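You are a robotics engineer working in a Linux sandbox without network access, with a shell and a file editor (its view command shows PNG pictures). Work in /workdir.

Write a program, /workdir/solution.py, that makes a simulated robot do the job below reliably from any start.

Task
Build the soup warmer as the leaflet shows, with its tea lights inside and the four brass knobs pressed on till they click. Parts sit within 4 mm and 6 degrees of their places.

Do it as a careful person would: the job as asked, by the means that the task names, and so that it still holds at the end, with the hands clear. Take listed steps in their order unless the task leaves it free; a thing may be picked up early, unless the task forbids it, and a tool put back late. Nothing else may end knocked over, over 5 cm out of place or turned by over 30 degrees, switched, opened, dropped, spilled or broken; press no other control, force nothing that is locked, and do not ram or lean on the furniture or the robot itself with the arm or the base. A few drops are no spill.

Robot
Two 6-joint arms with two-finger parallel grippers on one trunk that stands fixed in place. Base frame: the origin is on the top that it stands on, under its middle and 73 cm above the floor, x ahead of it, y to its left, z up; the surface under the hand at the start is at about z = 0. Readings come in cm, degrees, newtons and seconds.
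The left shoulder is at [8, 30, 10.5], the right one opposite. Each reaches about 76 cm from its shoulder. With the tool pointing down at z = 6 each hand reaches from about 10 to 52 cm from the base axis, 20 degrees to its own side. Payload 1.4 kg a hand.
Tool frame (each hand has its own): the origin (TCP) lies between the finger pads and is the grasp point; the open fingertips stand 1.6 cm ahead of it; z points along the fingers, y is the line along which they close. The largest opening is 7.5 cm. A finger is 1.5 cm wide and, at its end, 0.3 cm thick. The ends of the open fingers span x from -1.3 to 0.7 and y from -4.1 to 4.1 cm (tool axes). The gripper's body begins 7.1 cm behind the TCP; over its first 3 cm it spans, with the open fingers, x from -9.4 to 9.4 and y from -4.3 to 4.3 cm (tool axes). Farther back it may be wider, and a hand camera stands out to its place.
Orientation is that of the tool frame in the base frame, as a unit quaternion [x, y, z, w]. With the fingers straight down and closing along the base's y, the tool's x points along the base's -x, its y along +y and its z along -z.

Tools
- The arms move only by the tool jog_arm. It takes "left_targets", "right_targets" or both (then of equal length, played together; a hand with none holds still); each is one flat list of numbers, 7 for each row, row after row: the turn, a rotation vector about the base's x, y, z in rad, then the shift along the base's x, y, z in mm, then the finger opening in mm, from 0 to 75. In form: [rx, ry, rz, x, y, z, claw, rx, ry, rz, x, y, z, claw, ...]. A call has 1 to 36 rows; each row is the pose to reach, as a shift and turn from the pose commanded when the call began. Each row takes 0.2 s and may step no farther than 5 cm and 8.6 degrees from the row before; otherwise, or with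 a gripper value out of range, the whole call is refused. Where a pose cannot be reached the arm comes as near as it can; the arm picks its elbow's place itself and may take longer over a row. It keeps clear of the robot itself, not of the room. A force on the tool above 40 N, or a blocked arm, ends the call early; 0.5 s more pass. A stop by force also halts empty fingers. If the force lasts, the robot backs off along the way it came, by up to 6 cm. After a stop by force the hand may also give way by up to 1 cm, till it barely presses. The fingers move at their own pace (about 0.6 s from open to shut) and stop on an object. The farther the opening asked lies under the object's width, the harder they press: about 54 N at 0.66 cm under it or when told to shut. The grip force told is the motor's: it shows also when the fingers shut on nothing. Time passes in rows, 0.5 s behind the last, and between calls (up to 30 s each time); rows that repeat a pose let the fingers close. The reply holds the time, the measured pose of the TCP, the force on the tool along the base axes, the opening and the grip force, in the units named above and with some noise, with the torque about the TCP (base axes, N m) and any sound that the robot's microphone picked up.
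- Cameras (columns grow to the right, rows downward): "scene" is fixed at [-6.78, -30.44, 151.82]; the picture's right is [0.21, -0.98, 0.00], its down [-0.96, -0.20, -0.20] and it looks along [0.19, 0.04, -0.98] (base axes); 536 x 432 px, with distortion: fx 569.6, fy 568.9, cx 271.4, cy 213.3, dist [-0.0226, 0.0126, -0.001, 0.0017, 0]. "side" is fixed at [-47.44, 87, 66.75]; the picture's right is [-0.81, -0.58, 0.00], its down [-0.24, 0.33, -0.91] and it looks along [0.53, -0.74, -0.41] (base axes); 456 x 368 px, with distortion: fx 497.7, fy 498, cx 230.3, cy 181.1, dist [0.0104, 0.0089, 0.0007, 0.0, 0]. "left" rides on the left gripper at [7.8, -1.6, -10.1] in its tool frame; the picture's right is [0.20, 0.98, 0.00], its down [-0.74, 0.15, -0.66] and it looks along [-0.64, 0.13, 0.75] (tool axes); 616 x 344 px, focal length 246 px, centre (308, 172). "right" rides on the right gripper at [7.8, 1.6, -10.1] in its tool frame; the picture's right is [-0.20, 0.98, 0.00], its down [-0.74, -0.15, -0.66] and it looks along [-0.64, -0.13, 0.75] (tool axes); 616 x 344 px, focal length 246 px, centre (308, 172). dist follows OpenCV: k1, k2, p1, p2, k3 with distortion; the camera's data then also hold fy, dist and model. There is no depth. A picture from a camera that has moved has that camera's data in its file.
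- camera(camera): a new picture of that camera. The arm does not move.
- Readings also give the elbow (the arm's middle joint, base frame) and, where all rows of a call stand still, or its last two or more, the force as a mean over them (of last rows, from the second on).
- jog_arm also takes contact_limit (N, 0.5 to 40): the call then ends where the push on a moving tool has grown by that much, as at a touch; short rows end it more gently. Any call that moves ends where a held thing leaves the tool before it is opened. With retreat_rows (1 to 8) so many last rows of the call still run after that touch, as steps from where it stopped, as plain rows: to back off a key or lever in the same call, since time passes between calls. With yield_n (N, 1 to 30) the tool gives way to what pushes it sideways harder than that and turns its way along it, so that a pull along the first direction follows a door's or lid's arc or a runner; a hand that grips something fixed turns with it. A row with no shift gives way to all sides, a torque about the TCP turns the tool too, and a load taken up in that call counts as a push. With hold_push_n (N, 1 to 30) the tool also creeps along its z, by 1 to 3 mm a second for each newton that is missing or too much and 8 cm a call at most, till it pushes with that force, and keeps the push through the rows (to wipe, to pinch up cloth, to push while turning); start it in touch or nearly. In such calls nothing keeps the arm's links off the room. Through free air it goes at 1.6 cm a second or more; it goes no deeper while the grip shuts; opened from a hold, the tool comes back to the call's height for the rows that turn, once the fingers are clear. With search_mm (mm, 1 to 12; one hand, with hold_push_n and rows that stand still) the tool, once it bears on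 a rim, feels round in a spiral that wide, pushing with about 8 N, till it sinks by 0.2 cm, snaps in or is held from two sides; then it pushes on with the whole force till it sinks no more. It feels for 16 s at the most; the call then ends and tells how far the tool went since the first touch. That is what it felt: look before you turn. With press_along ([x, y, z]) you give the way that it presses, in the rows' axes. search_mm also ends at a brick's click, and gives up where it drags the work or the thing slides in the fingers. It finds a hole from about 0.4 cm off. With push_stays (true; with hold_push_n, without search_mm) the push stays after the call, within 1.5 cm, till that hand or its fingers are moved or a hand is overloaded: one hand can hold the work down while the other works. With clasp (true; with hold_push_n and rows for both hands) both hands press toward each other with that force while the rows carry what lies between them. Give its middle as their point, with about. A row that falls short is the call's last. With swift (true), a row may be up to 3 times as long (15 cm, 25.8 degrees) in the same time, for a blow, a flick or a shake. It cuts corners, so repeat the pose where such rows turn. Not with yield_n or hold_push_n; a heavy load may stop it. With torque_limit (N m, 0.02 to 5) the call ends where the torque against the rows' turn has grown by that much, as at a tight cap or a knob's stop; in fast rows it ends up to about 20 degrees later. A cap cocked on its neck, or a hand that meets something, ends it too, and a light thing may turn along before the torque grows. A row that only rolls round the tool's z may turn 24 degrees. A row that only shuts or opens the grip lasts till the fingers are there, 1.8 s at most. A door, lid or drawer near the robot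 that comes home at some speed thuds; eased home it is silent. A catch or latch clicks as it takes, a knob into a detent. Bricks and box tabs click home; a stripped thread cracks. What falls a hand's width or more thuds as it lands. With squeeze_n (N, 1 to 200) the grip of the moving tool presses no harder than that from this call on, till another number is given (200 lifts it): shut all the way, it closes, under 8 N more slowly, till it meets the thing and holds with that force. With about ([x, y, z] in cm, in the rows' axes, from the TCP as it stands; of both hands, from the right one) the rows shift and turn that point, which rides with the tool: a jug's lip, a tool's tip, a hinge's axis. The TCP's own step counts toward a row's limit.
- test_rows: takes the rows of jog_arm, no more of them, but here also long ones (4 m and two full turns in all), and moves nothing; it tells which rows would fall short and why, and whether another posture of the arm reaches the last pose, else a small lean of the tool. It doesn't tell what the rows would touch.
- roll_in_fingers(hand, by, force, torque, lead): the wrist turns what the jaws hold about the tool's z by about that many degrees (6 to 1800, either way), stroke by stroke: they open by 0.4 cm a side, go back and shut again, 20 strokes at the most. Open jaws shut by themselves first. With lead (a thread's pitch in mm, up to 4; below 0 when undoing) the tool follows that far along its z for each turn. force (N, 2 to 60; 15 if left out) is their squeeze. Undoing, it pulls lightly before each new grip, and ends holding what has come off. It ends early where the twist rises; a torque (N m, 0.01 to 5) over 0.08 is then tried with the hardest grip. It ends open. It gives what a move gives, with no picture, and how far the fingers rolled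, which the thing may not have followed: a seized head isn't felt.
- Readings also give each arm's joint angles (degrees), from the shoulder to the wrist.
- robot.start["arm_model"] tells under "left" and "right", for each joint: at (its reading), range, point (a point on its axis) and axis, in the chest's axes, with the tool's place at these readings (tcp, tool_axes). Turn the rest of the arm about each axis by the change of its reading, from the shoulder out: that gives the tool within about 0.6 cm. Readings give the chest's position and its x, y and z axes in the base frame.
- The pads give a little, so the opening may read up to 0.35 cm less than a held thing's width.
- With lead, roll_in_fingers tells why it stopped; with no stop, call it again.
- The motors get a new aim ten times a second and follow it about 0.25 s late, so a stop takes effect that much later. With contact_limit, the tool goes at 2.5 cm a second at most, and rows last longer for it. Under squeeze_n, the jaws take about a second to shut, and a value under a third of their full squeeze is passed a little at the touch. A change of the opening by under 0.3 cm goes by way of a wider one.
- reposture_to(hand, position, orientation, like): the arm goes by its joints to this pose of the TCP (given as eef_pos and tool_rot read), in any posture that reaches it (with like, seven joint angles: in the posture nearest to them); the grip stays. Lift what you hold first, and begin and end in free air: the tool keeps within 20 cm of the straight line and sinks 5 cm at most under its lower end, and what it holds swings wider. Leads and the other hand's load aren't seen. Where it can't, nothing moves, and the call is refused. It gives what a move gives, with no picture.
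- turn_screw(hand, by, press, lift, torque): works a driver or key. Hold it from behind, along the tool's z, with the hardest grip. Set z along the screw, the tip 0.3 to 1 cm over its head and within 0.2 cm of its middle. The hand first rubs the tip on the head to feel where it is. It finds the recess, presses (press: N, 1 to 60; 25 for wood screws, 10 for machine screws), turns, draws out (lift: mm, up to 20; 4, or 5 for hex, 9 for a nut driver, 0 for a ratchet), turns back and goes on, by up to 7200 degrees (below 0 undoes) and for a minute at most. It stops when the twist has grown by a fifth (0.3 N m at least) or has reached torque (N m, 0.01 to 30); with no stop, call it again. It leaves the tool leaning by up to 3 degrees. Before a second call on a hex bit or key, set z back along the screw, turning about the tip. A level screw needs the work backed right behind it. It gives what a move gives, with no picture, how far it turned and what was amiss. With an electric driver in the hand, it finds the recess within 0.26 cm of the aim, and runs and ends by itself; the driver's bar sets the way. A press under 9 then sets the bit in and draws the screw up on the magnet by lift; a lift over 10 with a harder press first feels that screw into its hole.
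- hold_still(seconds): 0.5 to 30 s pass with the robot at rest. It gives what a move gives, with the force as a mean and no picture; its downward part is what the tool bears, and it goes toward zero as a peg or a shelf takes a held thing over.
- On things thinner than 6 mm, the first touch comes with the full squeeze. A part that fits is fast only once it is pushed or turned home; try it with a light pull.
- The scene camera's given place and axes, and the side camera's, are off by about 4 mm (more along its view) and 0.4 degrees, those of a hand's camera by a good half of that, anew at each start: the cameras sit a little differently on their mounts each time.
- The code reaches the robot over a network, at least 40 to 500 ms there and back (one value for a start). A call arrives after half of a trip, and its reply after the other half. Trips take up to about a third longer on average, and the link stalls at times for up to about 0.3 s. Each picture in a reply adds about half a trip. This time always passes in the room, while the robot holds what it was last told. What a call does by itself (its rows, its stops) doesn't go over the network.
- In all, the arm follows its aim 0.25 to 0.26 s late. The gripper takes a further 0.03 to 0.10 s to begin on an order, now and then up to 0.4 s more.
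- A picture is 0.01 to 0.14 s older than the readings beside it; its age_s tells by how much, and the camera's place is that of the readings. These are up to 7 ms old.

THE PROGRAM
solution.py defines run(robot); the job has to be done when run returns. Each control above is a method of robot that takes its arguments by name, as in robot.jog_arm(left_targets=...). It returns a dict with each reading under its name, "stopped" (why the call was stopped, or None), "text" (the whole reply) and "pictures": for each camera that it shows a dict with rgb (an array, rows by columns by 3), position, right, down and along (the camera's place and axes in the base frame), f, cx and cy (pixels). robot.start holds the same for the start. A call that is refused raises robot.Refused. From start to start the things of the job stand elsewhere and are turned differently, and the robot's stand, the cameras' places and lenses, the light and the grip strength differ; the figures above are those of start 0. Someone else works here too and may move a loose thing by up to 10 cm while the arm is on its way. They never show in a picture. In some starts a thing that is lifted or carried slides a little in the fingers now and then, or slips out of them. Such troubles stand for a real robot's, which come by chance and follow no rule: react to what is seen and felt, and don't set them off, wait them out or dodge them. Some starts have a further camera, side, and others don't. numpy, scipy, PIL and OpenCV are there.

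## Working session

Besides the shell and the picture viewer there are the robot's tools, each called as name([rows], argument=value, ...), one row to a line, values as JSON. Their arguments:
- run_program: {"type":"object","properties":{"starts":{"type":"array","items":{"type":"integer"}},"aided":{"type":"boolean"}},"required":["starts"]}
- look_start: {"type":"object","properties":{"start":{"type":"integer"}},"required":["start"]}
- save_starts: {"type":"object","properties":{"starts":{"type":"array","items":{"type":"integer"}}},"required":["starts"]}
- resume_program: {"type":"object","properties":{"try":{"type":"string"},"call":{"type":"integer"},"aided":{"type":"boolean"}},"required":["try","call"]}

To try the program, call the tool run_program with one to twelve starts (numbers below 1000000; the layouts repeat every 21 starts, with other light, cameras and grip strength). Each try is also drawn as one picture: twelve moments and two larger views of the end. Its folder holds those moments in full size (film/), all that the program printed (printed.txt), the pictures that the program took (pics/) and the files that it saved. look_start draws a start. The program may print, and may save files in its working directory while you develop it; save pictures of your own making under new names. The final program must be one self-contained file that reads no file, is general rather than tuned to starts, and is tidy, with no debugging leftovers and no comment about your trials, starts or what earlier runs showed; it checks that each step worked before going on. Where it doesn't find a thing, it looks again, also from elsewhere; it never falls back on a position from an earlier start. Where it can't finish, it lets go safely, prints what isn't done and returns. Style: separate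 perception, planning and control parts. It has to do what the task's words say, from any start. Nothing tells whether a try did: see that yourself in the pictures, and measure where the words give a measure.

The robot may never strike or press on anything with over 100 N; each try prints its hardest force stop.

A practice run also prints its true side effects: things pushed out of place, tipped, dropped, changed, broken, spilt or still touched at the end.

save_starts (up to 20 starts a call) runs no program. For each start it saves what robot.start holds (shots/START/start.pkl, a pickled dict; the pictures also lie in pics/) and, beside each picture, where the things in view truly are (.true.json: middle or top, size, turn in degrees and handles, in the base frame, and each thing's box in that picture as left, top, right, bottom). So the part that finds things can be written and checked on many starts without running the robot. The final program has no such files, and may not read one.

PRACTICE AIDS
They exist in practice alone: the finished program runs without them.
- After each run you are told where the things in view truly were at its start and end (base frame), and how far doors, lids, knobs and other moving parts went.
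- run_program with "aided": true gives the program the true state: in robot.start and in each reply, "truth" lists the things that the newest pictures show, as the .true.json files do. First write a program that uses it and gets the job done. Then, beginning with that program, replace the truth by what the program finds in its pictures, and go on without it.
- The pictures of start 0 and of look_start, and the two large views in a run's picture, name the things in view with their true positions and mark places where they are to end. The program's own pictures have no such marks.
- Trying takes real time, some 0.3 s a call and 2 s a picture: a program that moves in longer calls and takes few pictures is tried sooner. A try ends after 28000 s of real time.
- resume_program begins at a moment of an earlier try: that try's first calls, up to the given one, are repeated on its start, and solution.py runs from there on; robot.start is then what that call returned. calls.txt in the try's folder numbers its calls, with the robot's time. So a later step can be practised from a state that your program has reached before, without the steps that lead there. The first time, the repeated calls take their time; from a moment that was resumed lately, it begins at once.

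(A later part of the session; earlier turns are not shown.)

```bash
cd /workdir; cat src/10_geometry.py src/20_shapes.py src/25_parts.py
```

```text
"""Builds the soup warmer: cups, tea lights, tiles, grate and knobs, in the leaflet's order."""

import contextlib
import copy
import itertools
import math
import re
from collections import namedtuple
from dataclasses import dataclass, field, replace

import cv2
import numpy as np
from scipy.linalg import block_diag
from scipy.sparse.csgraph import dijkstra
from scipy.spatial.transform import Rotation

# =====================================================================================
# GEOMETRY: poses are 4 x 4 matrices, lengths are cm, angles are radians
# =====================================================================================

DEG = math.pi / 180
UP = np.array([0.0, 0.0, 1.0])
HANDS = ("left", "right")
CORNERS = list(itertools.product((-1, 1), repeat=2))


def other_hand(hand):
    return HANDS[hand == "left"]


def turn(vector):
    """Rotation matrix of a rotation vector."""
    return cv2.Rodrigues(np.asarray(vector, float))[0]


def turn_vector(rotation):
    """Rotation vector of a rotation matrix."""
    r = rotation
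    axis = np.array([r[2, 1] - r[1, 2], r[0, 2] - r[2, 0], r[1, 0] - r[0, 1]]) / 2
    sine, cosine = math.sqrt(axis @ axis), (r[0, 0] + r[1, 1] + r[2, 2] - 1) / 2
    if cosine < -0.99:
        return Rotation.from_matrix(r).as_rotvec()
    return axis * (math.atan2(sine, cosine) / sine) if sine > 1e-9 else axis


def pose(place=(0, 0, 0), rotation=None, yaw=None):
    out = np.eye(4)
    out[:3, 3] = place
    if rotation is not None:
        out[:3, :3] = rotation
    if yaw is not None:
        out[:3, :3] = turn([0, 0, yaw]) @ out[:3, :3]
    return out


def inverse(frame):
    return pose(-frame[:3, :3].T @ frame[:3, 3], frame[:3, :3].T)


def carry(frame, points):
    """Points given in a frame, expressed in that frame's parent."""
    return np.asarray(points) @ frame[:3, :3].T + frame[:3, 3]


def nudged(frame, step):
    """The frame shifted by step[:3] and turned by step[3:] about its origin, in its parent's axes."""
    return pose(frame[:3, 3] + step[:3], turn(step[3:]) @ frame[:3, :3])


def shifted(frame, shift):
    return pose(frame[:3, 3] + shift, frame[:3, :3])


def gap(start, end):
    """The step for which nudged(start, step) is end."""
    return np.r_[end[:3, 3] - start[:3, 3], turn_vector(end[:3, :3] @ start[:3, :3].T)]


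def norm(vector):
    return float(np.linalg.norm(vector))


def apart(one, other):
    """Distance between two frames as seen from above."""
    return norm(one[:2, 3] - other[:2, 3])


def unit(vectors):
    vectors = np.asarray(vectors, float)
    return vectors / np.maximum(np.linalg.norm(vectors, axis=-1, keepdims=True), 1e-9)


def wrap(angle, period=2 * math.pi):
    return (angle + period / 2) % period - period / 2


def yaw_of(frame):
    return math.atan2(frame[1, 0], frame[0, 0])


def angle_between(a, b):
    return math.acos(max(-1.0, min(1.0, float(np.dot(a, b)))))


def tilt_of(frame):
    """Angle between a frame's z and the vertical."""
    return angle_between(frame[:3, 2], UP)


def pointed(frame, axis):
    """The frame turned about its origin, by the shortest way, until its z lies along axis."""
    pivot = np.cross(frame[:3, 2], axis)
    pivot = unit(pivot) if norm(pivot) > 1e-6 else frame[:3, 0]
    return nudged(frame, np.r_[0, 0, 0, pivot * angle_between(frame[:3, 2], axis)])


def axis_turns(axis, angles):
    """A stack of rotations about the x (0), y (1) or z (2) axis."""
    a, b = (axis + 1) % 3, (axis + 2) % 3
    out = np.zeros((len(angles), 3, 3))
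    out[:, axis, axis] = 1
    out[:, a, a] = out[:, b, b] = np.cos(angles)
    out[:, b, a], out[:, a, b] = np.sin(angles), -np.sin(angles)
    return out


def tool_rotation(heading, pitch):
    """Fingers down, camera looking along heading, fingertips swung that way by pitch."""
    return turn([0, 0, heading]) @ turn([0, -pitch, 0]) @ np.diag([-1.0, 1.0, -1.0])


def circle(count):
    """Unit vectors evenly spread round the z axis."""
    angles = np.arange(count) * 2 * math.pi / count
    return np.c_[np.cos(angles), np.sin(angles), np.zeros(count)]


Mark = namedtuple("Mark", "points outward facing look")   # an outline drawn on a face


def rim(radius, z, side, look, x=0, y=0):
    """A circle on a face that points up (side 1) or down."""
    radial = circle(max(16, round(radius * 42)))
    return Mark(radial * radius + (x, y, z), radial, side * UP, look)


class Shape:
    """A rigid thing made of boxes (low, high, look) and upright drums (x, y, radius, low, high, look).

    A look names the colour cue by which a solid or a mark stands out from what lies round it. Marks show
    on faces that are seen at an angle whose sine is over glance. The boxes' edges have the radius rounding.
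    """

    def __init__(self, boxes=(), drums=(), marks=(), spacing=0.3, glance=0.2, rounding=0):
        boxes = [(np.minimum(a, b), np.maximum(a, b), look) for a, b, look in boxes]
        self.drums, self.marks, self.spacing, self.glance, self.rounding = list(drums), list(marks), spacing, glance, rounding
        self.lows, self.highs = (np.array([box[i] for box in boxes], float).reshape(-1, 3) for i in (0, 1))
        self.looks = np.array([solid[-1] for solid in boxes + self.drums])
        parts = [edge for box in boxes for edge in self._box_edges(*box)]
        for x, y, radius, low, high, look in self.drums:
            parts += [self._circle(x, y, radius, z, side, look) for z, side in ((low, -1), (high, 1))]
        self.creases = [np.concatenate(column) for column in zip(*parts)]
        self.skin = self.creases[0]
        self.low, self.high, self.radius = self.skin.min(0), self.skin.max(0), np.linalg.norm(self.skin, axis=1).max()

    def _box_edges(self, low, high, look):
        for along, a, b in ((0, 1, 2), (1, 2, 0), (2, 0, 1)):
            count = max(2, round((high[along] - low[along]) / self.spacing))
            for side_a, side_b in CORNERS:
                points, tangents, face_a, face_b = np.zeros((4, count, 3))
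                points[:, along], tangents[:, along] = np.linspace(low[along], high[along], 2 * count + 1)[1::2], 1
                points[:, a], face_a[:, a] = (high if side_a > 0 else low)[a], side_a
                points[:, b], face_b[:, b] = (high if side_b > 0 else low)[b], side_b
                yield points, tangents, face_a, face_b, np.full(count, look, "U8")

    def _circle(self, x, y, radius, z, side, look):
        radial = circle(max(16, round(2 * math.pi * radius / self.spacing)))
        return (radial * radius + (x, y, z), np.cross(UP, radial), radial, np.tile(side * UP, (len(radial), 1)),
                np.full(len(radial), look, "U8"))

    def bottom(self, frame):
        """The height of the lowest point when the shape is at a pose."""
        return carry(frame, self.skin)[:, 2].min()

    def distance(self, points):
        """Distance of points from the surface, below zero inside."""
        least = np.full(len(points), np.inf)
        outside = [np.maximum(low - points, points - high) for low, high in zip(self.lows, self.highs)]
        for x, y, radius, low, high, _ in self.drums:
            outside.append(np.c_[np.hypot(points[:, 0] - x, points[:, 1] - y) - radius,
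                                 np.maximum(low - points[:, 2], points[:, 2] - high)])
        for beyond in outside:
            worst, beyond = beyond.max(1), np.maximum(beyond, 0)
            least = np.minimum(least, np.where(worst < 0, worst, np.sqrt(np.einsum("ij,ij->i", beyond, beyond))))
        return least

    def spans(self, eye, rays):
        """For each ray and solid, where along the ray it enters and leaves (enters > leaves on a miss)."""
        rays = np.where(np.abs(rays) < 1e-9, 1e-9, rays)
        enters, leaves = -np.inf, np.inf
        for i in range(3):
            a, b = ((ends[:, i] - eye[i]) / rays[:, i:i + 1] for ends in (self.lows, self.highs))
            enters, leaves = np.maximum(enters, np.minimum(a, b)), np.minimum(leaves, np.maximum(a, b))
        enters, leaves, flat = [enters], [leaves], (rays[:, :2] ** 2).sum(1)
        for x, y, radius, low, high, _ in self.drums:
            offset = np.array([x, y]) - eye[:2]
            middle = rays[:, :2] @ offset / flat
            square = middle ** 2 - (offset @ offset - radius ** 2) / flat
            half = np.where(square > 0, np.sqrt(np.abs(square)), -1e9)
            a, b = (low - eye[2]) / rays[:, 2], (high - eye[2]) / rays[:, 2]
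            enters.append(np.maximum(middle - half, np.minimum(a, b))[:, None])
            leaves.append(np.minimum(middle + half, np.maximum(a, b))[:, None])
        return np.hstack(enters), np.hstack(leaves)

    def hides(self, eye, points, slack=0.08):
        """Which points cannot be seen from eye because of this shape."""
        rays = points - eye
        enters, leaves = self.spans(eye, rays)
        limit = 1 - slack / np.linalg.norm(rays, axis=1, keepdims=True)
        return ((enters < leaves) & (enters > 0) & (enters < limit)).any(1)

    def silhouette(self, eye, pixel_angle):
        points, tangents, face_a, face_b, looks = self.creases
        keep = (((eye - points) * face_a).sum(1) > 0) != (((eye - points) * face_b).sum(1) > 0)
        parts = [(points[keep], tangents[keep], (face_a + face_b)[keep], looks[keep])]
        for x, y, radius, low, high, look in self.drums:
            distance = math.hypot(eye[0] - x, eye[1] - y)
            for side in (-1, 1) if distance > 1.5 * radius else ():
                angle = math.atan2(eye[1] - y, eye[0] - x) + side * math.acos(radius / distance)
                radial = np.array([math.cos(angle), math.sin(angle), 0])
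                heights = np.linspace(low, high, max(7, round((high - low) / self.spacing)))[1:-1, None]
                parts.append((radial * radius + (x, y, 0) + heights * UP, np.tile(UP, (len(heights), 1)),
                              np.tile(radial, (len(heights), 1)), np.full(len(heights), look, "U8")))
        points, tangents, outward, looks = (np.concatenate(column) for column in zip(*parts))
        across = unit(np.cross(tangents, points - eye))
        across *= np.sign((across * outward).sum(1, keepdims=True))
        beside = points + across * 2 * pixel_angle * np.linalg.norm(points - eye, axis=1, keepdims=True)
        enters, leaves = self.spans(eye, beside - eye)
        alike = (looks[:, None] == self.looks[None]) | (enters < 0.98)
        keep = ~((enters < leaves) & (leaves > 0) & alike).any(1) & (looks != "")
        keep[keep] = ~self.hides(eye, points[keep])
        return (points + self.rounding * (across - outward))[keep], tangents[keep], across[keep], looks[keep]

    def outline(self, eye, pixel_angle):
        """Points on the edges seen from eye, with their tangents, outward directions and looks."""
        parts = [self.silhouette(eye, pixel_angle)]
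        for points, outward, facing, look in self.marks:
            if unit(eye - points.mean(0)) @ facing > self.glance:
                parts.append((points, np.cross(facing, outward), outward, np.full(len(points), look, "U8")))
        return [np.concatenate(column) for column in zip(*parts)]


class Lathe(Shape):
    """A convex thing turned about its z axis, given as rings (radius, z)."""

    def __init__(self, rings, look, marks, spacing=0.15):
        radii, heights = np.transpose(rings)
        super().__init__((), [(0, 0, radii.max(), heights.min(), heights.max(), look)], marks, spacing)
        self.skin = np.vstack([circle(72) * radius + z * UP for radius, z in rings])

    def silhouette(self, eye, pixel_angle):
        seen = carry(inverse(pointed(pose(eye), unit(-eye))), self.skin)
        flat = seen[:, :2] / seen[:, 2:]
        hull = cv2.convexHull((flat * 1000).astype(np.float32), returnPoints=False)[:, 0]
        hull = np.r_[hull, hull[0]]
        run = np.r_[0, np.cumsum(np.linalg.norm(np.diff(flat[hull], axis=0), axis=1))]
        count = round(run[-1] * norm(eye) / self.spacing) if self.looks[0] else 0
        marks = np.arange(count) * run[-1] / max(count, 1)
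        points = np.transpose([np.interp(marks, run, column) for column in self.skin[hull].T])
        tangents = unit(np.diff(self.skin[hull], axis=0))[np.searchsorted(run, marks, "right") - 1]
        return points, tangents, unit(points), np.full(count, self.looks[0], "U8")


class Assembly:
    """Solids (shape, frame) that move as one and hide one another; edges of the faint looks are left out."""

    def __init__(self, members, faint):
        self.members, self.faint = members, faint

    def outline(self, eye, pixel_angle):
        parts = []
        for shape, frame in self.members:
            points, tangents, outward, looks = shape.outline(carry(inverse(frame), eye), pixel_angle)
            points, seen = carry(frame, points), ~np.isin(looks, self.faint)
            for other, place in self.members:
                if place is not frame:
                    seen[seen] = ~other.hides(carry(inverse(place), eye), carry(inverse(place), points[seen]))
            parts.append((points[seen], tangents[seen] @ frame[:3, :3].T, outward[seen] @ frame[:3, :3].T, looks[seen]))
        return [np.concatenate(column) for column in zip(*parts)]


def block(half, centre=(0, 0, 0), look=""):
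    return np.subtract(centre, half), np.add(centre, half), look


# =====================================================================================
# THE KIT AND ITS SURROUNDINGS: a part's frame lies at its middle, the base's on the table
# =====================================================================================

PIN_X, PIN_Y, CUP_XS = 10.0, 5.5, (0, -6, 6)
PLATE_TOP, POST_TOP, PIN_TOP, BOARD_TOP = 1.8, 7.8, 9.6, 0.9


def base_shape(grooved):
    boxes = [((-11.43, -6.93, 0.77 if grooved else 0), (11.43, 6.93, 1.66), "dark")]
    walls = [(-.4, .86, -.4, .86), (-.86, -.4, .35, .86), (-.86, -.4, -.86, -.35), (.35, .86, -.86, -.4),
             (-.86, -.35, -.86, -.4)] if grooved else [(-.86, .86, -.86, .86)]
    for (sx, sy), (x0, x1, y0, y1) in itertools.product(CORNERS, walls):
        boxes.append(((sx * (PIN_X + x0), sy * (PIN_Y + y0), 1.66), (sx * (PIN_X + x1), sy * (PIN_Y + y1), POST_TOP), "dark"))
    pins = [(sx * PIN_X, sy * PIN_Y, 0.39, POST_TOP, 9.51, "brass") for sx, sy in CORNERS]
    return Shape(boxes, pins if grooved else pins + [(x, 0, 2.9, 1.66, 2.25, "") for x in CUP_XS])


def grate_shape():
    boxes = [block((1.3, 1.3, 0.3), (sx * PIN_X, sy * PIN_Y, 0), "iron") for sx, sy in CORNERS]
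    boxes += [block((8.7, 0.6, 0.3), (0, y, 0), "iron") for y in (-PIN_Y, PIN_Y)]
    boxes += [block((0.6, 4.2, 0.3), (x, 0, 0), "iron") for x in (-PIN_X, PIN_X)]
    boxes += [block((0.55, 4.9, 0.3), (x, 0, 0), "iron") for x in (-6, -2, 2, 6)]
    return Shape(boxes, marks=[rim(0.5, 0.3, 1, "any", sx * PIN_X, sy * PIN_Y) for sx, sy in CORNERS])


def tile_shape(half, flowers):
    """A white slab with two stripes and a row of six-petalled flowers on either face."""
    tips = circle(12)[[10, 11, 0, 1, 2]]
    petals, normals = (np.vstack([carry(pose(yaw=i * 60 * DEG), part) for i in range(6)])[:, [0, 2, 1]]
                       for part in (tips * (0.82, 0.39, 0) + (1, 0, 0), unit(tips * (0.39, 0.82, 0))))
    line, marks = np.outer(np.arange(0.5 - half, half, 0.5), (1, 0, 0)), []
    for face in np.array([(0, -1, 0), (0, 1, 0)]):
        marks += [Mark(petals + face / 4 + (x, 0, 0), normals, face, "red") for x in flowers]
        marks += [Mark(line + face / 4 + UP * (2.37 * level + 0.09 * edge), np.tile(edge * UP, (len(line), 1)), face, "stripe")
                  for level, edge in CORNERS]
    return Shape([block((half, 0.25, 2.8), look="white")], marks=marks, spacing=0.25, glance=0.08, rounding=0.12)


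BASE, BASE_HULL, GRATE = base_shape(True), base_shape(False), grate_shape()
CUP = Lathe([(2.4, -0.85), (2.4, 0.85)], "", [rim(2.4, 0.85, 1, "glaze"), rim(2.05, 0.85, 1, "dark")])
LIGHT = Lathe([(1.9, -0.85), (1.9, 0.85)], "", [rim(1.855, 0.82, 1, "iron")])
KNOB = Lathe([(1.04, -0.82), (1.08, 0.33), (0.88, 0.82)], "brass",
             [rim(0.45, -0.82, -1, "dark"), rim(1.04, -0.82, -1, "any"), rim(0.88, 0.82, 1, "any")], 0.12)
PIN = Lathe([(0.39, -0.9), (0.39, 0.78), (0.27, 0.9)], "brass", [], 0.07)
LONG_TILE, SHORT_TILE = tile_shape(9.5, (-6.87, -2.29, 2.29, 6.87)), tile_shape(5.0, (-2.22, 2.22))
RACK_PLACES = [(0, 5.4, 9.5), (0, 0, 9.5), (-6.8, -5.8, 5.0), (6.8, -5.8, 5.0)]
RACK = Shape([block((half, 0.25, 2.8), (x, y, 0), "white") for x, y, half in RACK_PLACES], spacing=0.6)
CLIPS = Shape([block((3.5, 0.9, 0.8), (x, y, -2.0)) for x, y, _ in RACK_PLACES], spacing=9)
BOARD = Shape([((-14, -14, 0), (14, 14, BOARD_TOP), "wood")], spacing=0.7)
LEAFLET = Shape([((0, -21, 0), (0.1, 21, 29.7), "white")], spacing=1.0)
LEAFLET_LEAN = turn([0, 30 * DEG, 0])
TRUNK = Shape(drums=[(0, 0, 4.9, 0, 4.5, ""), (0, 0, 3.9, 4.5, 10, "")], spacing=9)
POLE = Shape(drums=[(0, 0, 2.6, 0, 60, ""), (2.2, 0, 8.5, 52, 66, "")], spacing=9)
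POLE_FRAME = pose((0, 0, 8), turn([0, -15 * DEG, 0]))
TABLE_LOW, TABLE_HIGH = np.array([-42, -64]), np.array([38, 58])   # from the middle between the boards
KEEP_OUT = Shape([((-90, -99, 0), (90, TABLE_LOW[1], 99), ""), ((-90, TABLE_HIGH[1] + 9, 0), (90, 120, 18), "")], spacing=99)
ARM_FOOT = Shape([((-3.9, -10.6, 0), (4.1, 10.6, 1.0), "")], [(0, 0, 4.0, 0, 7, "")], spacing=9)


def grips(pinches, depth, pitches):
    """Tool poses in a part's frame that put a point of it between the pads, depth ahead of the TCP."""
    return np.array([pose(pinch, tool_rotation(0, pitch * DEG)) @ pose((-0.2, 0, -depth))
                     for pinch in pinches for pitch in pitches])


Gate = namedtuple("Gate", "height capture", defaults=[(0.18, 0.18)])   # over the seat; how far off in x and y a part passes
Socket = namedtuple("Socket", "shape depth trust")   # what takes a part, how far under its seat, and how much a sight of it counts


@dataclass(eq=False)
class Kind:
    """A sort of part: where it belongs on the base, and how it is held and put there."""

    name: str
    shape: Shape
    seats: list
    grips: np.ndarray
    width: float      # between the pads
    opening: float    # of the fingers as they come down round it
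    squeeze: float    # newtons
    gates: tuple      # at which it can catch on what receives it, from the top down
    drop: float = 0   # height over its seat at which it is let go
    play: float = 0   # how far it can shift once it is let go
    lean: float = 0   # by how much its face may lean for each cm that it is over its seat
    socket: Socket = None

    @property
    def entry(self):
        return self.gates[0].height

    @property
    def hover(self):
        """The height over its seat to which it is carried."""
        return max(self.entry + 1.1, self.gates[-1].height + 2)

    @property
    def round(self):
        return isinstance(self.shape, Lathe)

    @property
    def spins(self):
        """The turns about its upright axis that leave it looking the same."""
        count = 24 if self.round else 2
        return np.array([pose(yaw=2 * math.pi * i / count) for i in range(count)])


PITCHES, ANY_PITCHES = range(-20, 46, 5), range(-60, 61, 5)
TILE_TRAITS = dict(width=0.5, opening=2.2, squeeze=200, lean=0.8 * DEG,
                   gates=(Gate(PIN_TOP - PLATE_TOP - 0.1, (0.22, 0.9)), Gate(POST_TOP - PLATE_TOP, (0.9, 0.13))))
CUPS = Kind("cup", CUP, [pose((x, 0, PLATE_TOP + 0.85)) for x in CUP_XS],
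            grips([(0, 0, 0.55)], 1.0, ANY_PITCHES), 4.8, 6.8, 30, (Gate(0.45),))
LIGHTS = Kind("tea light", LIGHT, [pose((x, 0, PLATE_TOP + 1.25)) for x in CUP_XS],
              grips([(0, 0, 0.45)], 1.1, ANY_PITCHES), 3.8, 5.8, 25, (Gate(1.3),), drop=0.8, play=0.2, socket=Socket(CUP, 0.4, 1))
LONG_TILES = Kind("long tile", LONG_TILE, [pose((0, y, PLATE_TOP + 2.8)) for y in (-PIN_Y, PIN_Y)],
                  grips(itertools.product((-3.8, -5.2), [0], (0.7, 1.5)), 0.5, PITCHES), **TILE_TRAITS)
SHORT_TILES = Kind("short tile", SHORT_TILE, [pose((x, 0, PLATE_TOP + 2.8), yaw=90 * DEG) for x in (-PIN_X, PIN_X)],
                   grips(itertools.product((1.5, 0, -1.5), [0], (0.7, 1.5)), 0.5, range(-20, 56, 5)), **TILE_TRAITS)
GRATES = Kind("grate", GRATE, [pose((0, 0, POST_TOP + 0.3))],
              pose(yaw=90 * DEG) @ grips([(0, 0, 0)], 0.7, PITCHES), 5.1, 6.8, 200, (Gate(PIN_TOP - POST_TOP),))
KNOBS = Kind("knob", KNOB, [pose((sx * PIN_X, sy * PIN_Y, POST_TOP + 1.55)) for sx, sy in CORNERS],
             grips([(0, 0, 0.25), (0, 0, 0.55)], 0.95, ANY_PITCHES), 2.16, 3.8, 200, (Gate(1.15),), socket=Socket(PIN, 0.65, 0.5))
CUPS_BY_RIM = replace(CUPS, grips=grips([(0, -2.22, 0.45), (0, 2.22, 0.45)], 1.0, ANY_PITCHES), width=0.35, opening=2)
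TURNING_GRIPS = grips([(0, 0, 0.2), (0, 0, -0.2)], 1.1, range(-180, 180, 5))
BUILD_ORDER = [CUPS, LIGHTS, LONG_TILES, SHORT_TILES, GRATES, KNOBS]


@dataclass(eq=False)
class Thing:
    """A part as last seen. For each hand that has examined it, lifts says how much higher it seemed to that hand."""

    kind: Kind
    frame: np.ndarray
    lifts: dict = field(default_factory=dict)

    @property
    def examined(self):
        return bool(self.lifts)


class World:
    """What is known to be on the table. Solids are pairs (shape, frame)."""

    def __init__(self, feet):
        self.base, self.boards, self.fixtures, self.loose, self.seated = None, [], [], [], {}
        self.middle = np.array([33.0, 21.0, 0.0])   # until the table is seen, the wall is taken to be close by
        self.body = [(TRUNK, pose()), (POLE, POLE_FRAME)] + [(ARM_FOOT, pose(foot)) for foot in feet]

    def seat(self, kind, index):
        return self.base @ kind.seats[index]

    def empty_seats(self, kind):
        return [index for index in range(len(kind.seats)) if (kind, index) not in self.seated]

    def of_kind(self, kind):
        return [thing for thing in self.loose if thing.kind is kind]

    def built(self):
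        return [(kind.shape, self.base @ frame) for (kind, _), frame in self.seated.items()]

    def assembly(self):
        """The base with the parts that sit snugly on it, and the other parts."""
        snug = [(kind.shape, frame) for (kind, _), frame in self.seated.items() if kind not in (CUPS, LIGHTS)]
        others = [solid for solid in self.built() if solid[0] in (CUP, LIGHT)]
        return Assembly([(BASE, pose())] + snug, ("white", "stripe")), others + [(t.kind.shape, t.frame) for t in self.loose]

    def parts(self, without=None):
        return self.built() + [(thing.kind.shape, thing.frame) for thing in self.loose if thing is not without]

    def furnishings(self, without=None):
        return self.fixtures + self.parts(without) + ([] if self.base is None else [(BASE_HULL, self.base)])

    def hiders(self, without=None):
        return self.body + self.furnishings(without)

    def obstacles(self, without=None):
        return self.furnishings(without) + [(BOARD, frame) for frame in self.boards] + [(KEEP_OUT, pose(self.middle))]

    def on_table(self, points, border):
        local = (points - self.middle)[..., :2]
        return ((local > TABLE_LOW + border) & (local < TABLE_HIGH - border)).all(-1)

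    def ground(self, points):
        """Height of the table, a board or the base's plate under points."""
        heights = np.zeros(np.shape(points)[:-1])
        for shape, frame, top in [(BOARD, frame, BOARD_TOP) for frame in self.boards] + [(BASE, self.base, PLATE_TOP)]:
            heights[(abs(carry(inverse(frame), points)[..., :2]) < shape.high[:2]).all(-1)] = top
        return heights
```

```bash
cd /workdir; cat src/30_views.py src/40_survey.py
```

```text
# =====================================================================================
# PERCEPTION: pictures, and shapes fitted to the edges in them
# =====================================================================================

CUES = {
    "dark": lambda r, g, b: -np.log(np.maximum(np.maximum(r, g), b) + 15) / 2,
    "bright": lambda r, g, b: np.log(np.minimum(np.minimum(r, g), b) + 15),
    "grey": lambda r, g, b: 4 * (b - r) / (r + g + b + 30),
    "wood": lambda r, g, b: 2 * (r - b) / (r + g + b + 30),
    "brass": lambda r, g, b: 3 * (g - b) / (r + g + b + 30),
    "red": lambda r, g, b: 2 * (r - g) / (r + g + b + 30),
}
LOOKS = {"white": ("bright", "grey"), "iron": ("grey", "bright", "dark"), "any": ("dark", "bright"),
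         "glaze": ("red", "dark", "bright"), "stripe": ("dark",)}

Fit = namedtuple("Fit", "frame support count doubt information")


def sample(image, pixels):
    pixels = pixels.astype(np.float32)
    return cv2.remap(image, pixels[..., 0], pixels[..., 1], cv2.INTER_CUBIC, borderMode=cv2.BORDER_REPLICATE)


def camera_pose(picture):
    axes = np.transpose([picture["right"], picture["down"], picture["along"]])
    return pose(picture["position"], Rotation.from_matrix(axes).as_matrix())


class View:
    """A picture, the pose it was taken from, and a mask of the pixels that the robot covers."""

    def __init__(self, picture):
        self.colours = cv2.GaussianBlur(picture["rgb"].astype(np.float32), (0, 0), 0.6)
        self.frame = camera_pose(picture)
        self.focal = np.array([picture["f"], picture.get("fy", picture["f"])])
        self.centre = np.array([picture["cx"], picture["cy"]])
        self.distortion = picture.get("dist")
        self.covered = np.zeros(self.colours.shape[:2], np.uint8)
        self.cues = {}

    @property
    def eye(self):
        return self.frame[:3, 3]

    def cue(self, name):
        if name not in self.cues:
            self.cues[name] = CUES[name](*cv2.split(self.colours))
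        return self.cues[name]

    def project(self, points):
        """Pixels of points; those behind the camera land far outside the picture."""
        local = (points - self.eye) @ self.frame[:3, :3]
        flat = np.where(local[..., 2:] > 1, local[..., :2] / np.maximum(local[..., 2:], 1), 9.0)
        if self.distortion is not None:
            k1, k2, p1, p2, k3 = self.distortion
            x, y = flat[..., 0], flat[..., 1]
            r = np.minimum(x * x + y * y, 1.0)
            flat = flat * (1 + r * (k1 + r * (k2 + r * k3)))[..., None] + np.stack(
                [2 * p1 * x * y + p2 * (r + 2 * x * x), p1 * (r + 2 * y * y) + 2 * p2 * x * y], -1)
        return flat * self.focal + self.centre

    def cover(self, points, border):
        """Mask the convex hull of some points."""
        hull = cv2.convexHull(np.round(self.project(points)).astype(np.int32))
        cv2.fillConvexPoly(self.covered, hull, 1)
        cv2.polylines(self.covered, [hull], True, 1, 2 * border)

    def cover_balls(self, centres, radii):
        depths = (centres - self.eye) @ self.frame[:3, 2]
        for pixel, radius, depth in zip(np.round(self.project(centres)).astype(int).tolist(), radii, depths):
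            if depth > 1.5 * radius:
                cv2.circle(self.covered, pixel, round(radius * self.focal[0] / depth), 1, -1)

    def sees(self, points, hiders=()):
        """Which points are in the picture, and behind neither the robot nor a hider (shape, frame)."""
        pixels = np.round(self.project(points)).astype(int)
        seen = ((pixels > 3) & (pixels < np.array(self.covered.shape[::-1]) - 4)).all(1)
        seen[seen] = self.covered[pixels[seen, 1], pixels[seen, 0]] == 0
        for shape, frame in hiders:
            rays, middle = unit(points - self.eye), frame[:3, 3] - self.eye
            near = seen & (middle @ middle - (rays @ middle) ** 2 < shape.radius ** 2)
            if near.any():
                seen[near] = ~shape.hides(carry(inverse(frame), self.eye), carry(inverse(frame), points[near]))
        return seen

    def edges(self, shape, frame, reach, hiders):
        """Seeks the shape's edges within reach pixels of where the frame puts them.

        Gives for each edge point its pixels of travel per step of the frame, how far off
        the edge was found, and whether it was found at all.
        """
        points, tangents, outward, looks = shape.outline(carry(inverse(frame), self.eye), 1 / self.focal[0])
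        points = carry(frame, points)
        keep = self.sees(points, hiders)
        if not keep.any():
            return np.zeros((0, 6)), np.zeros(0), np.zeros(0, bool)
        points, looks, pixels = points[keep], looks[keep], self.project(points[keep])
        travel = (self.project(points[:, None] + np.eye(3) * 1e-3) - pixels[:, None]) * 1e3
        along, out = (np.einsum("ni,nij->nj", way[keep] @ frame[:3, :3].T, travel) for way in (tangents, outward))
        normals = unit(along[:, ::-1] * (-1, 1))
        normals *= np.sign((normals * out).sum(1, keepdims=True))
        steps = np.arange(-reach - 2, reach + 2.1, 0.5)
        lines = pixels[:, None] + steps[:, None] * normals[:, None]
        colours = sample(self.colours, lines)
        sharpness = np.linalg.norm(colours[:, 5:-3] - colours[:, 3:-5], axis=2)
        contrast = np.zeros_like(sharpness)
        for look in set(looks):
            chosen = looks == look
            values = [sample(self.cue(name), lines[chosen]) for name in LOOKS.get(look, [look])]
            contrast[chosen] = np.max([value[:, 1:-7] - value[:, 7:-1] for value in values], axis=0)
        before, here, after = sharpness[:, :-2], sharpness[:, 1:-1], sharpness[:, 2:]
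        merit = np.clip(contrast[:, 1:-1] / 0.25, 0, 1) * np.sqrt(here) * (here >= before) * (here >= after)
        merit *= 1 - 0.4 * (steps[5:-5] / reach) ** 2
        best = np.arange(len(merit)), merit.argmax(1)
        bend = before[best] - 2 * here[best] + after[best] - 1e-6
        offsets = steps[5:-5][best[1]] + 0.5 * np.clip((before[best] - after[best]) / (2 * bend), -0.5, 0.5)
        pull = np.einsum("nij,nj->ni", travel, normals)
        found = (contrast[:, 1:-1][best] > 0.1) & (merit[best] > 1)
        return np.c_[pull, np.cross(points - frame[:3, 3], pull)], offsets, found


def fit(shape, guess, views, spread, reach, hiders=(), axes=None):
    """The shape's pose that best suits the views, each of several views being allowed a small shift of its own.

    Spread says how far off the guess may be along and about the axes of its own or the given frame (cm and degrees).
    """
    axes = guess if axes is None else axes
    local = np.kron(np.eye(2), axes[:3, :3].T)
    local[:3, 3:] = local[:3, :3] @ np.cross(np.eye(3), guess[:3, 3] - axes[:3, 3])
    prior = block_diag(local / (np.array(spread) * (1, 1, 1, DEG, DEG, DEG))[:, None],
                       np.eye(3 * len(views)) / (0.12 if len(views) > 1 else 0.001))
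    frame, shifts = guess, np.zeros((len(views), 3))
    for reach in [r for r in (30, 20, 12, 8, 5, 3, 2, 2) if r <= reach]:
        slopes, offsets, found = zip(*(view.edges(shape, shifted(frame, shift), reach, hiders) for view, shift in zip(views, shifts)))
        slopes = np.hstack([np.vstack(slopes), block_diag(*(part[:, :3] for part in slopes))])
        offsets, found = np.concatenate(offsets), np.concatenate(found)
        drift, step = prior @ np.r_[gap(guess, frame), shifts.ravel()], np.zeros(len(prior))
        for scale in np.geomspace(reach, max(0.4, reach / 5), 6):
            weighted = slopes.T * found / (1 + ((offsets - slopes @ step) / scale) ** 2)
            information = weighted @ slopes
            step = np.linalg.solve(information + prior.T @ prior, weighted @ offsets - prior.T @ drift)
        frame, shifts = nudged(frame, step[:6]), shifts + step[6:].reshape(-1, 3)
    support = np.sum(found / (1 + ((offsets - slopes @ step) / 0.7) ** 4)) / max(len(found), 1)
    doubt = math.sqrt(np.trace(np.linalg.inv(information + prior.T @ prior)[:3, :3]))
    return Fit(frame, support, len(found), doubt, information[:6, :6])


# =====================================================================================
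# PERCEPTION: finding things on a map of the table that is laid out from the pictures
# =====================================================================================

CELL = 0.3
MAP = np.stack(np.meshgrid(np.arange(-6, 66, CELL), np.arange(-80, 80, CELL), [0.0], indexing="ij"), -1)[:, :, 0]

# What marks a round kind out: the weights of log red, green and blue in its cue, five radii from its core
# outward, the cue's fall across its edge, the unevenness that it may have, and its excess over the table.
Sign = namedtuple("Sign", "weights radii fall unevenness excess least")
SIGNS = {CUPS: Sign((1, -1, 0), (1.2, 1.6, 2.0, 2.6, 3.2), 0.25, 2, 0.3, 0.55),
         LIGHTS: Sign((-2.5, 0, 3.5), (0.7, 1.1, 1.5, 1.9, 2.3), 0.15, 0.3, 0, 0.7),
         KNOBS: Sign((0, 1, -1), (0, 0.3, 0.6, 1.3, 1.8), 0.25, 2, 0.3, 0.7)}


def map_distances(place):
    return np.hypot(MAP[..., 0] - place[0], MAP[..., 1] - place[1])


def lay_flat(view, image, heights, hiders=()):
    """A map of an image of the view as if all things lay at these heights, and where on it the view can tell."""
    points = MAP + UP * np.asarray(heights)[..., None]
    steep = np.linalg.norm((points - view.eye)[..., :2], axis=-1) < 1.5 * (view.eye[2] - points[..., 2])
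    seen = np.zeros(MAP.shape[:2], bool)
    seen[steep] = view.sees(points[steep], hiders)
    return sample(image, view.project(points)), seen


def mean_under(values, seen, stencil, share):
    """The mean of the seen values under a stencil at each cell; not-a-number where too few are seen."""
    stencil = stencil.astype(np.float32) / stencil.sum()
    total, weight = (cv2.filter2D(layer, -1, stencil, borderType=cv2.BORDER_CONSTANT) for layer in (values * seen, seen))
    return total / np.where(weight > share, weight, np.nan)


def peaks(scores, least, spacing):
    """The cells at which the scores peak, the highest first."""
    scores, found = np.nan_to_num(scores, nan=-9), []
    while len(found) < 10 and scores.max() > least:
        found.append(np.unravel_index(scores.argmax(), scores.shape))
        scores[map_distances(MAP[found[-1]]) < spacing] = -9
    return found


def seek(views, shape, height, cue, yaws, band, spacing=15):
    """Poses at which the shape's cross-section at a height stands out from a band round it, the best first."""
    layers = [lay_flat(view, view.cue(cue), height) for view in views]
    seen = sum(layer[1].astype(np.float32) for layer in layers)
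    values, seen = sum(layer[0] * layer[1] for layer in layers) / np.maximum(seen, 1), np.minimum(seen, 1)
    reach = math.ceil((shape.radius + band[1]) / CELL)
    points = np.mgrid[-reach:reach + 1, -reach:reach + 1, 0:1][..., 0].transpose(1, 2, 0) * CELL
    level = np.clip(0, shape.low[2] + 0.1, shape.high[2] - 0.1)
    scores = []
    for yaw in yaws:
        distances = shape.distance(carry(pose(UP * level, yaw=-yaw), points.reshape(-1, 3))).reshape(points.shape[:2])
        inside, round_it = distances < CELL / 2, (distances > band[0]) & (distances < band[1])
        scores.append(np.nan_to_num(mean_under(values, seen, inside, 0.6) - mean_under(values, seen, round_it, 0.5), nan=-9))
    best, turns = np.max(scores, 0), np.argmax(scores, 0)
    return [pose(MAP[cell] + UP * (height - level), yaw=yaws[turns[cell]]) for cell in peaks(best, 0.05, spacing)]


def find(views, shape, guesses, hiders=()):
    """The level pose near one of the first guesses at which the shape's edges show best, or None."""
    fits = [fit(shape, guess, views, (1, 1, 0.01, 0.01, 0.01, 3), 5, hiders) for guess in guesses[:3]]
    fits = [found for found in fits if found.support > 0.55 and found.count > 120]
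    return max(fits, key=lambda found: found.support).frame if fits else None


def spot_scores(logs, bare, sign):
    """How much each cell of a map of log colours looks like the middle of a round part.

    Bare marks the cells of the table itself. The score is not-a-number where too little is seen.
    """
    values, rays = logs @ np.float32(sign.weights), []
    for way in circle(12):
        core, inner, edge, beyond, outer = (
            cv2.warpAffine(values, np.c_[np.eye(2), -way[1::-1] * radius / CELL], values.shape[::-1], borderValue=np.nan)
            for radius in sign.radii)
        fall = np.fmax(edge - outer, (inner + edge - beyond - outer) / 2)
        rays.append(np.clip(fall / sign.fall, -0.5, 1) - np.minimum(abs(core - inner) / sign.unevenness, 1))
    count = np.isfinite(rays).sum(0)
    scores = np.nansum(rays, 0) / np.sqrt(12 * np.where(count < 7, np.nan, count))
    if bare.sum() > 300:
        cores = mean_under(np.nan_to_num(values), np.float32(np.isfinite(values)), np.ones((5, 5)), 0.01)
        scores -= np.clip((np.median(values[bare]) + sign.excess - cores) / 0.3, 0, 1)
    return scores


class Chart:
    """Keeps the world's list of round parts up to date with every picture of the table.

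    For each kind it holds the blend of all views' scores and the best score of a close view. Its
    urge says how much each cell is in need of a close view.
    """

    def __init__(self, world):
        self.world, self.rejected, self.lenience = world, [], 0
        self.blends, self.bests = ({kind: np.full(MAP.shape[:2], np.nan) for kind in SIGNS} for _ in range(2))
        self.urge = np.ones(MAP.shape[:2])

    def add(self, view, trust):
        """Blends a view in; trust is its share against what was seen before."""
        world, ground = self.world, self.world.ground(MAP)
        hiders = [solid for solid in world.hiders() if not isinstance(solid[0], Lathe)] + world.built()
        colours, seen = lay_flat(view, view.colours, ground + 1.5, hiders)
        seen &= world.on_table(MAP, 0.5)
        close = (map_distances(view.eye) < 1.2 * view.eye[2]) & (view.eye[2] < 45)
        self.urge *= np.where(cv2.blur(np.float32(seen), (13, 13)) < 0.6, 1, np.where(close, 0.1, 0.85))
        logs = np.where(seen[..., None], np.log(np.maximum(colours, 0) + 15), np.float32(np.nan))
        for kind, old in self.blends.items():
            if world.empty_seats(kind):
                new = np.where(world.on_table(MAP, 2), spot_scores(logs, seen & (ground == 0), SIGNS[kind]), np.nan)
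                self.blends[kind] = np.where(np.isnan(old), new, np.where(np.isnan(new), old, old + trust * (new - old)))
                self.bests[kind] = np.fmax(self.bests[kind], np.where(close, new, np.nan))
        self.list_spots()

    def forget(self, thing):
        """Notes that a part is not at its place any more."""
        self.world.loose = [other for other in self.world.loose if other is not thing]
        if thing.kind.round:
            distances = map_distances(thing.frame[:3, 3])
            self.blends[thing.kind][distances < 1.8] = self.bests[thing.kind][distances < 2.5] = 0
            self.list_spots()

    def reject(self, thing):
        """Notes that a spot turned out to hold no such part; the second time it is given up."""
        self.rejected.append(thing)
        self.forget(thing)

    def pardon(self, kind):
        """Gives the rejected spots another chance."""
        if not kind.round:
            self.world.loose += [Thing(kind, thing.frame) for thing in self.rejected if thing.kind is kind]
        self.rejected = []
        self.list_spots()

    def miss(self, place):
        """Notes that a part has gone from a place, so that the search for it begins there."""
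        self.urge += 5 * np.exp(-(map_distances(place) / 13) ** 2)

    def blind_spot(self, near):
        """The place that is most in need of a close view, counting those near a point for more."""
        need = self.urge * self.world.on_table(MAP, 2) * np.exp(-map_distances(near) / 60)
        for shape, frame in self.world.hiders():
            under = map_distances(frame[:3, 3]) < shape.radius
            need[under] *= shape.distance(carry(inverse(frame), MAP[under] + UP * 1.5)) > 0.8
        place = MAP.reshape(-1, 3)[cv2.GaussianBlur(need, (0, 0), 4 / CELL).argmax()]
        self.urge[map_distances(place) < 7] *= 0.3
        return place

    def list_spots(self):
        """Lists the likeliest spots of each kind, as many as there are parts still to be found."""
        world = self.world
        world.loose = [thing for thing in world.loose if thing.examined or not thing.kind.round]
        for kind, sign in SIGNS.items():
            for cell in peaks(np.fmax(self.blends[kind], 0.85 * self.bests[kind]), sign.least - self.lenience, 2.5):
                frame = resting(kind, MAP[cell], np.eye(3), world)
                room = min(shape.distance(carry(inverse(other), frame[None, :3, 3]))[0] for shape, other in world.furnishings())
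                misses = sum(thing.kind is kind and apart(frame, thing.frame) < 2.5 for thing in self.rejected)
                if room > 0.4 * kind.shape.high[0] and misses < 2 and len(world.of_kind(kind)) < len(world.empty_seats(kind)):
                    world.loose.append(Thing(kind, frame))


def resting(kind, place, attitude, world):
    """The pose of a round part that rests at a place on the table in some attitude."""
    height = world.ground(np.array([place]))[0] - kind.shape.bottom(pose(rotation=attitude))
    return pose((place[0], place[1], height), attitude)


def fit_round(thing, views, world):
    """Fits a round part near where it was spotted, trying every way in which it can stand, lean or lie."""
    kind, hiders, place, fits = thing.kind, world.hiders(thing), thing.frame[:3, 3], []
    at_a_step = np.ptp(world.ground(place + circle(12) * (kind.shape.high[0] + 1))) > 0
    for lean, ways in [(0, 1), (22, 6)] + [(180, 1), (90, 8), (158, 4)] * (kind is KNOBS):
        slack, handicap = 0.01 if ways == 1 else 12, 0 if lean % 90 == 0 else 0.04 if at_a_step else 0.15
        for way in circle(ways):
            guess = resting(kind, place, turn(way * lean * DEG), world)
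            found = fit(kind.shape, guess, views, (0.7, 0.7, 0.5, slack, slack, 0.01), 20, hiders)
            fits.append((found.support - handicap, found))
    return max(fits, key=lambda pair: pair[0])[1]


def fit_level(thing, views, world):
    """Fits a tile or the grate, which rests level near where it was seen."""
    shape, hiders = thing.kind.shape, world.hiders(thing)
    rough = fit(shape, thing.frame, views, (1.5, 1.5, 0.01, 0.01, 0.01, 3), 20, hiders)
    return fit(shape, rough.frame, views, (0.3, 0.3, 0.3, 0.3, 0.3, 1), 5, hiders)


def levelled(frame, height):
    return pose((*frame[:2, 3], height), yaw=yaw_of(frame))


def find_base(views):
    """The base's pose as the views show it, or None."""
    guesses = seek(views, BASE_HULL, 1.3, "dark", np.arange(0, 180, 6) * DEG, (0.6, 2))
    return find(views, BASE, [levelled(guess, 0) for guess in guesses])


def find_grate(views):
    return find(views, GRATE, seek(views, GRATE, 2.4, "grey", np.arange(0, 180, 3) * DEG, (0.5, 1.4)))


def find_stock(views, world):
    """Enters the grate, the rack of tiles, the boards under them and the leaflet; tells whether all were found."""
    grate = find_grate(views)
    rack = find(views, RACK, seek(views, RACK, 3.7, "grey", np.arange(-120, -59, 3) * DEG, (1.7, 2.5)))
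    if grate is None or rack is None:
        for frame, side in ((grate, -1), (rack, 1)):
            world.middle = world.middle if frame is None else np.array([frame[0, 3] - 6, frame[1, 3] + side * 30.5, 0])
        return False
    world.loose.append(Thing(GRATES, grate))
    world.loose += [Thing(LONG_TILES if half > 7 else SHORT_TILES, rack @ pose((x, y, 0))) for x, y, half in RACK_PLACES]
    world.boards = [fit(BOARD, pose((frame[0, 3] - 6, frame[1, 3], 0)), views, (0.5, 0.5, 0.01, 0.01, 0.01, 1), 3).frame
                    for frame in (grate, rack)]
    world.middle = (world.boards[0][:3, 3] + world.boards[1][:3, 3]) / 2
    world.fixtures = [(CLIPS, rack), (LEAFLET, pose(world.middle + (15.5, 0, 0), LEAFLET_LEAN))]
    return True


def refit_board(board, views, world):
    found = fit(BOARD, board, views, (0.3, 0.3, 0.05, 0.01, 0.01, 0.3), 12, world.hiders())
    return levelled(found.frame, 0) if found.support > 0.5 and found.count > 25 else board


def catch_base(view, world):
    """Fits the base in a close view whose camera may be some centimetres and degrees from where it is taken to be."""
    fits = []
    for shift in np.vstack([np.zeros(3), 2 * circle(6), 4 * circle(10)]) @ view.frame[:3, :3].T:
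        rough = fit(BASE, shifted(world.base, shift), [view], (1.5, 1.5, 1.5, 1, 1, 1), 20, world.parts())
        fits.append(fit(BASE, rough.frame, [view], (2, 2, 2, 5, 5, 5), 12, world.parts()))
        if fits[-1].support > 0.85:
            break
    return max(fits, key=lambda found: found.support)


def refit_base(view, world, hiders):
    """The base's pose as one close view shows it past some more hiders, or None if the view belies it."""
    (assembly, others), fits = world.assembly(), []
    for spread, reach in ((0.3, 3), (0.3, 8), (1, 20)):
        fits.append(fit(assembly, world.base, [view], spread * np.array([1, 1, 0.7, 1, 1, 2]), reach, others + hiders))
        found = max(fits, key=lambda each: each.support)
        if found.support > (0.85 if reach == 3 else 0.6) or found.count <= 20:
            break
    if found.support < 0.4 and found.count > 20:
        return None
    if found.doubt < 0.12 and found.support > 0.55:
        world.base = levelled(found.frame, 0)
    return found.frame


def sighted_seat(view, world, base, kind, index, part):
    """The place of a seat in the base's frame, drawn toward where the view shows its socket past the part, or None."""
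    socket, seat = kind.socket, kind.seats[index]
    drawn = shifted(seat, -UP * socket.depth)
    hiders = [(other.shape, base @ frame) for (other, _), frame in world.seated.items() if not other.round]
    found = fit(socket.shape, base @ drawn, [view], (0.2, 0.2, 0.02, 0.01, 0.01, 0.01), 5, hiders + [(kind.shape, part)])
    if found.support < 0.55 or found.count < 25:
        return None
    return seat[:3, 3] + socket.trust * gap(drawn, inverse(base) @ found.frame)[:3] * (1, 1, 0)


def fit_held(shape, held, view, tool, world):
    """A held part's pose in the tool's frame, allowing that it may have slid or swung between the pads."""
    hiders, pinch = [(BASE, world.base)], tool @ pose((0, 0, 0.4))

    def slipped(sag, swing):
        guess = shifted(pinch, -rise(tool) * sag) @ pose(rotation=turn([0, swing * DEG, 0])) @ inverse(pinch) @ tool @ held
        return fit(shape, guess, [view], (0.4, 0.05, 0.5, 0.6, 5, 0.6), 12, hiders, pinch)

    def best():
        return max(fits, key=lambda pair: pair[1].count * (pair[1].support - 0.15) - pair[0])[1]

    # Each fit is paired with the number of edge points that it must gain to be believed.
    fits = [(0, fit(shape, tool @ held, [view], (0.12, 0.05, 0.12, 0.6, 1.5, 0.6), 5, hiders, pinch)), (5, slipped(0, 0))]
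    if not isinstance(shape, Lathe):
        fits += [(12, slipped(0, swing)) for swing in (-8, 8)]
        if best().support < 0.5:
            fits += [(20, slipped(*slip)) for slip in itertools.product((-0.7, 0.7, 1.4, 2.1), range(-18, 19, 9))]
    return inverse(tool) @ best().frame


def shows_seated(view, world, kind, seat):
    """Whether a view shows a part of this kind at a seat, which is given in the base's frame."""
    base = refit_base(view, world, [(kind.shape, world.base @ seat)])
    if base is None:
        return False
    found = fit(kind.shape, base @ seat, [view], (0.2, 0.2, 0.2, 3, 3, 0.01 if kind.round else 1), 8,
                [(BASE, base)] + [solid for solid in world.built() if not isinstance(solid[0], Lathe)])
    error = gap(base @ seat, found.frame)
    return found.support > 0.5 and found.count > (40 if kind.round else 120) and (
        norm(error[:3]) < 0.3 + kind.play and norm(error[3:]) < 4.5 * DEG)


def foot_heights(kind, frame):
    """How high the corners of a part are over its seat, given its pose in the seat's frame."""
    return carry(frame, [kind.shape.high * (x, y, 0) * (not kind.round) for x, y in CORNERS])[:, 2]
```

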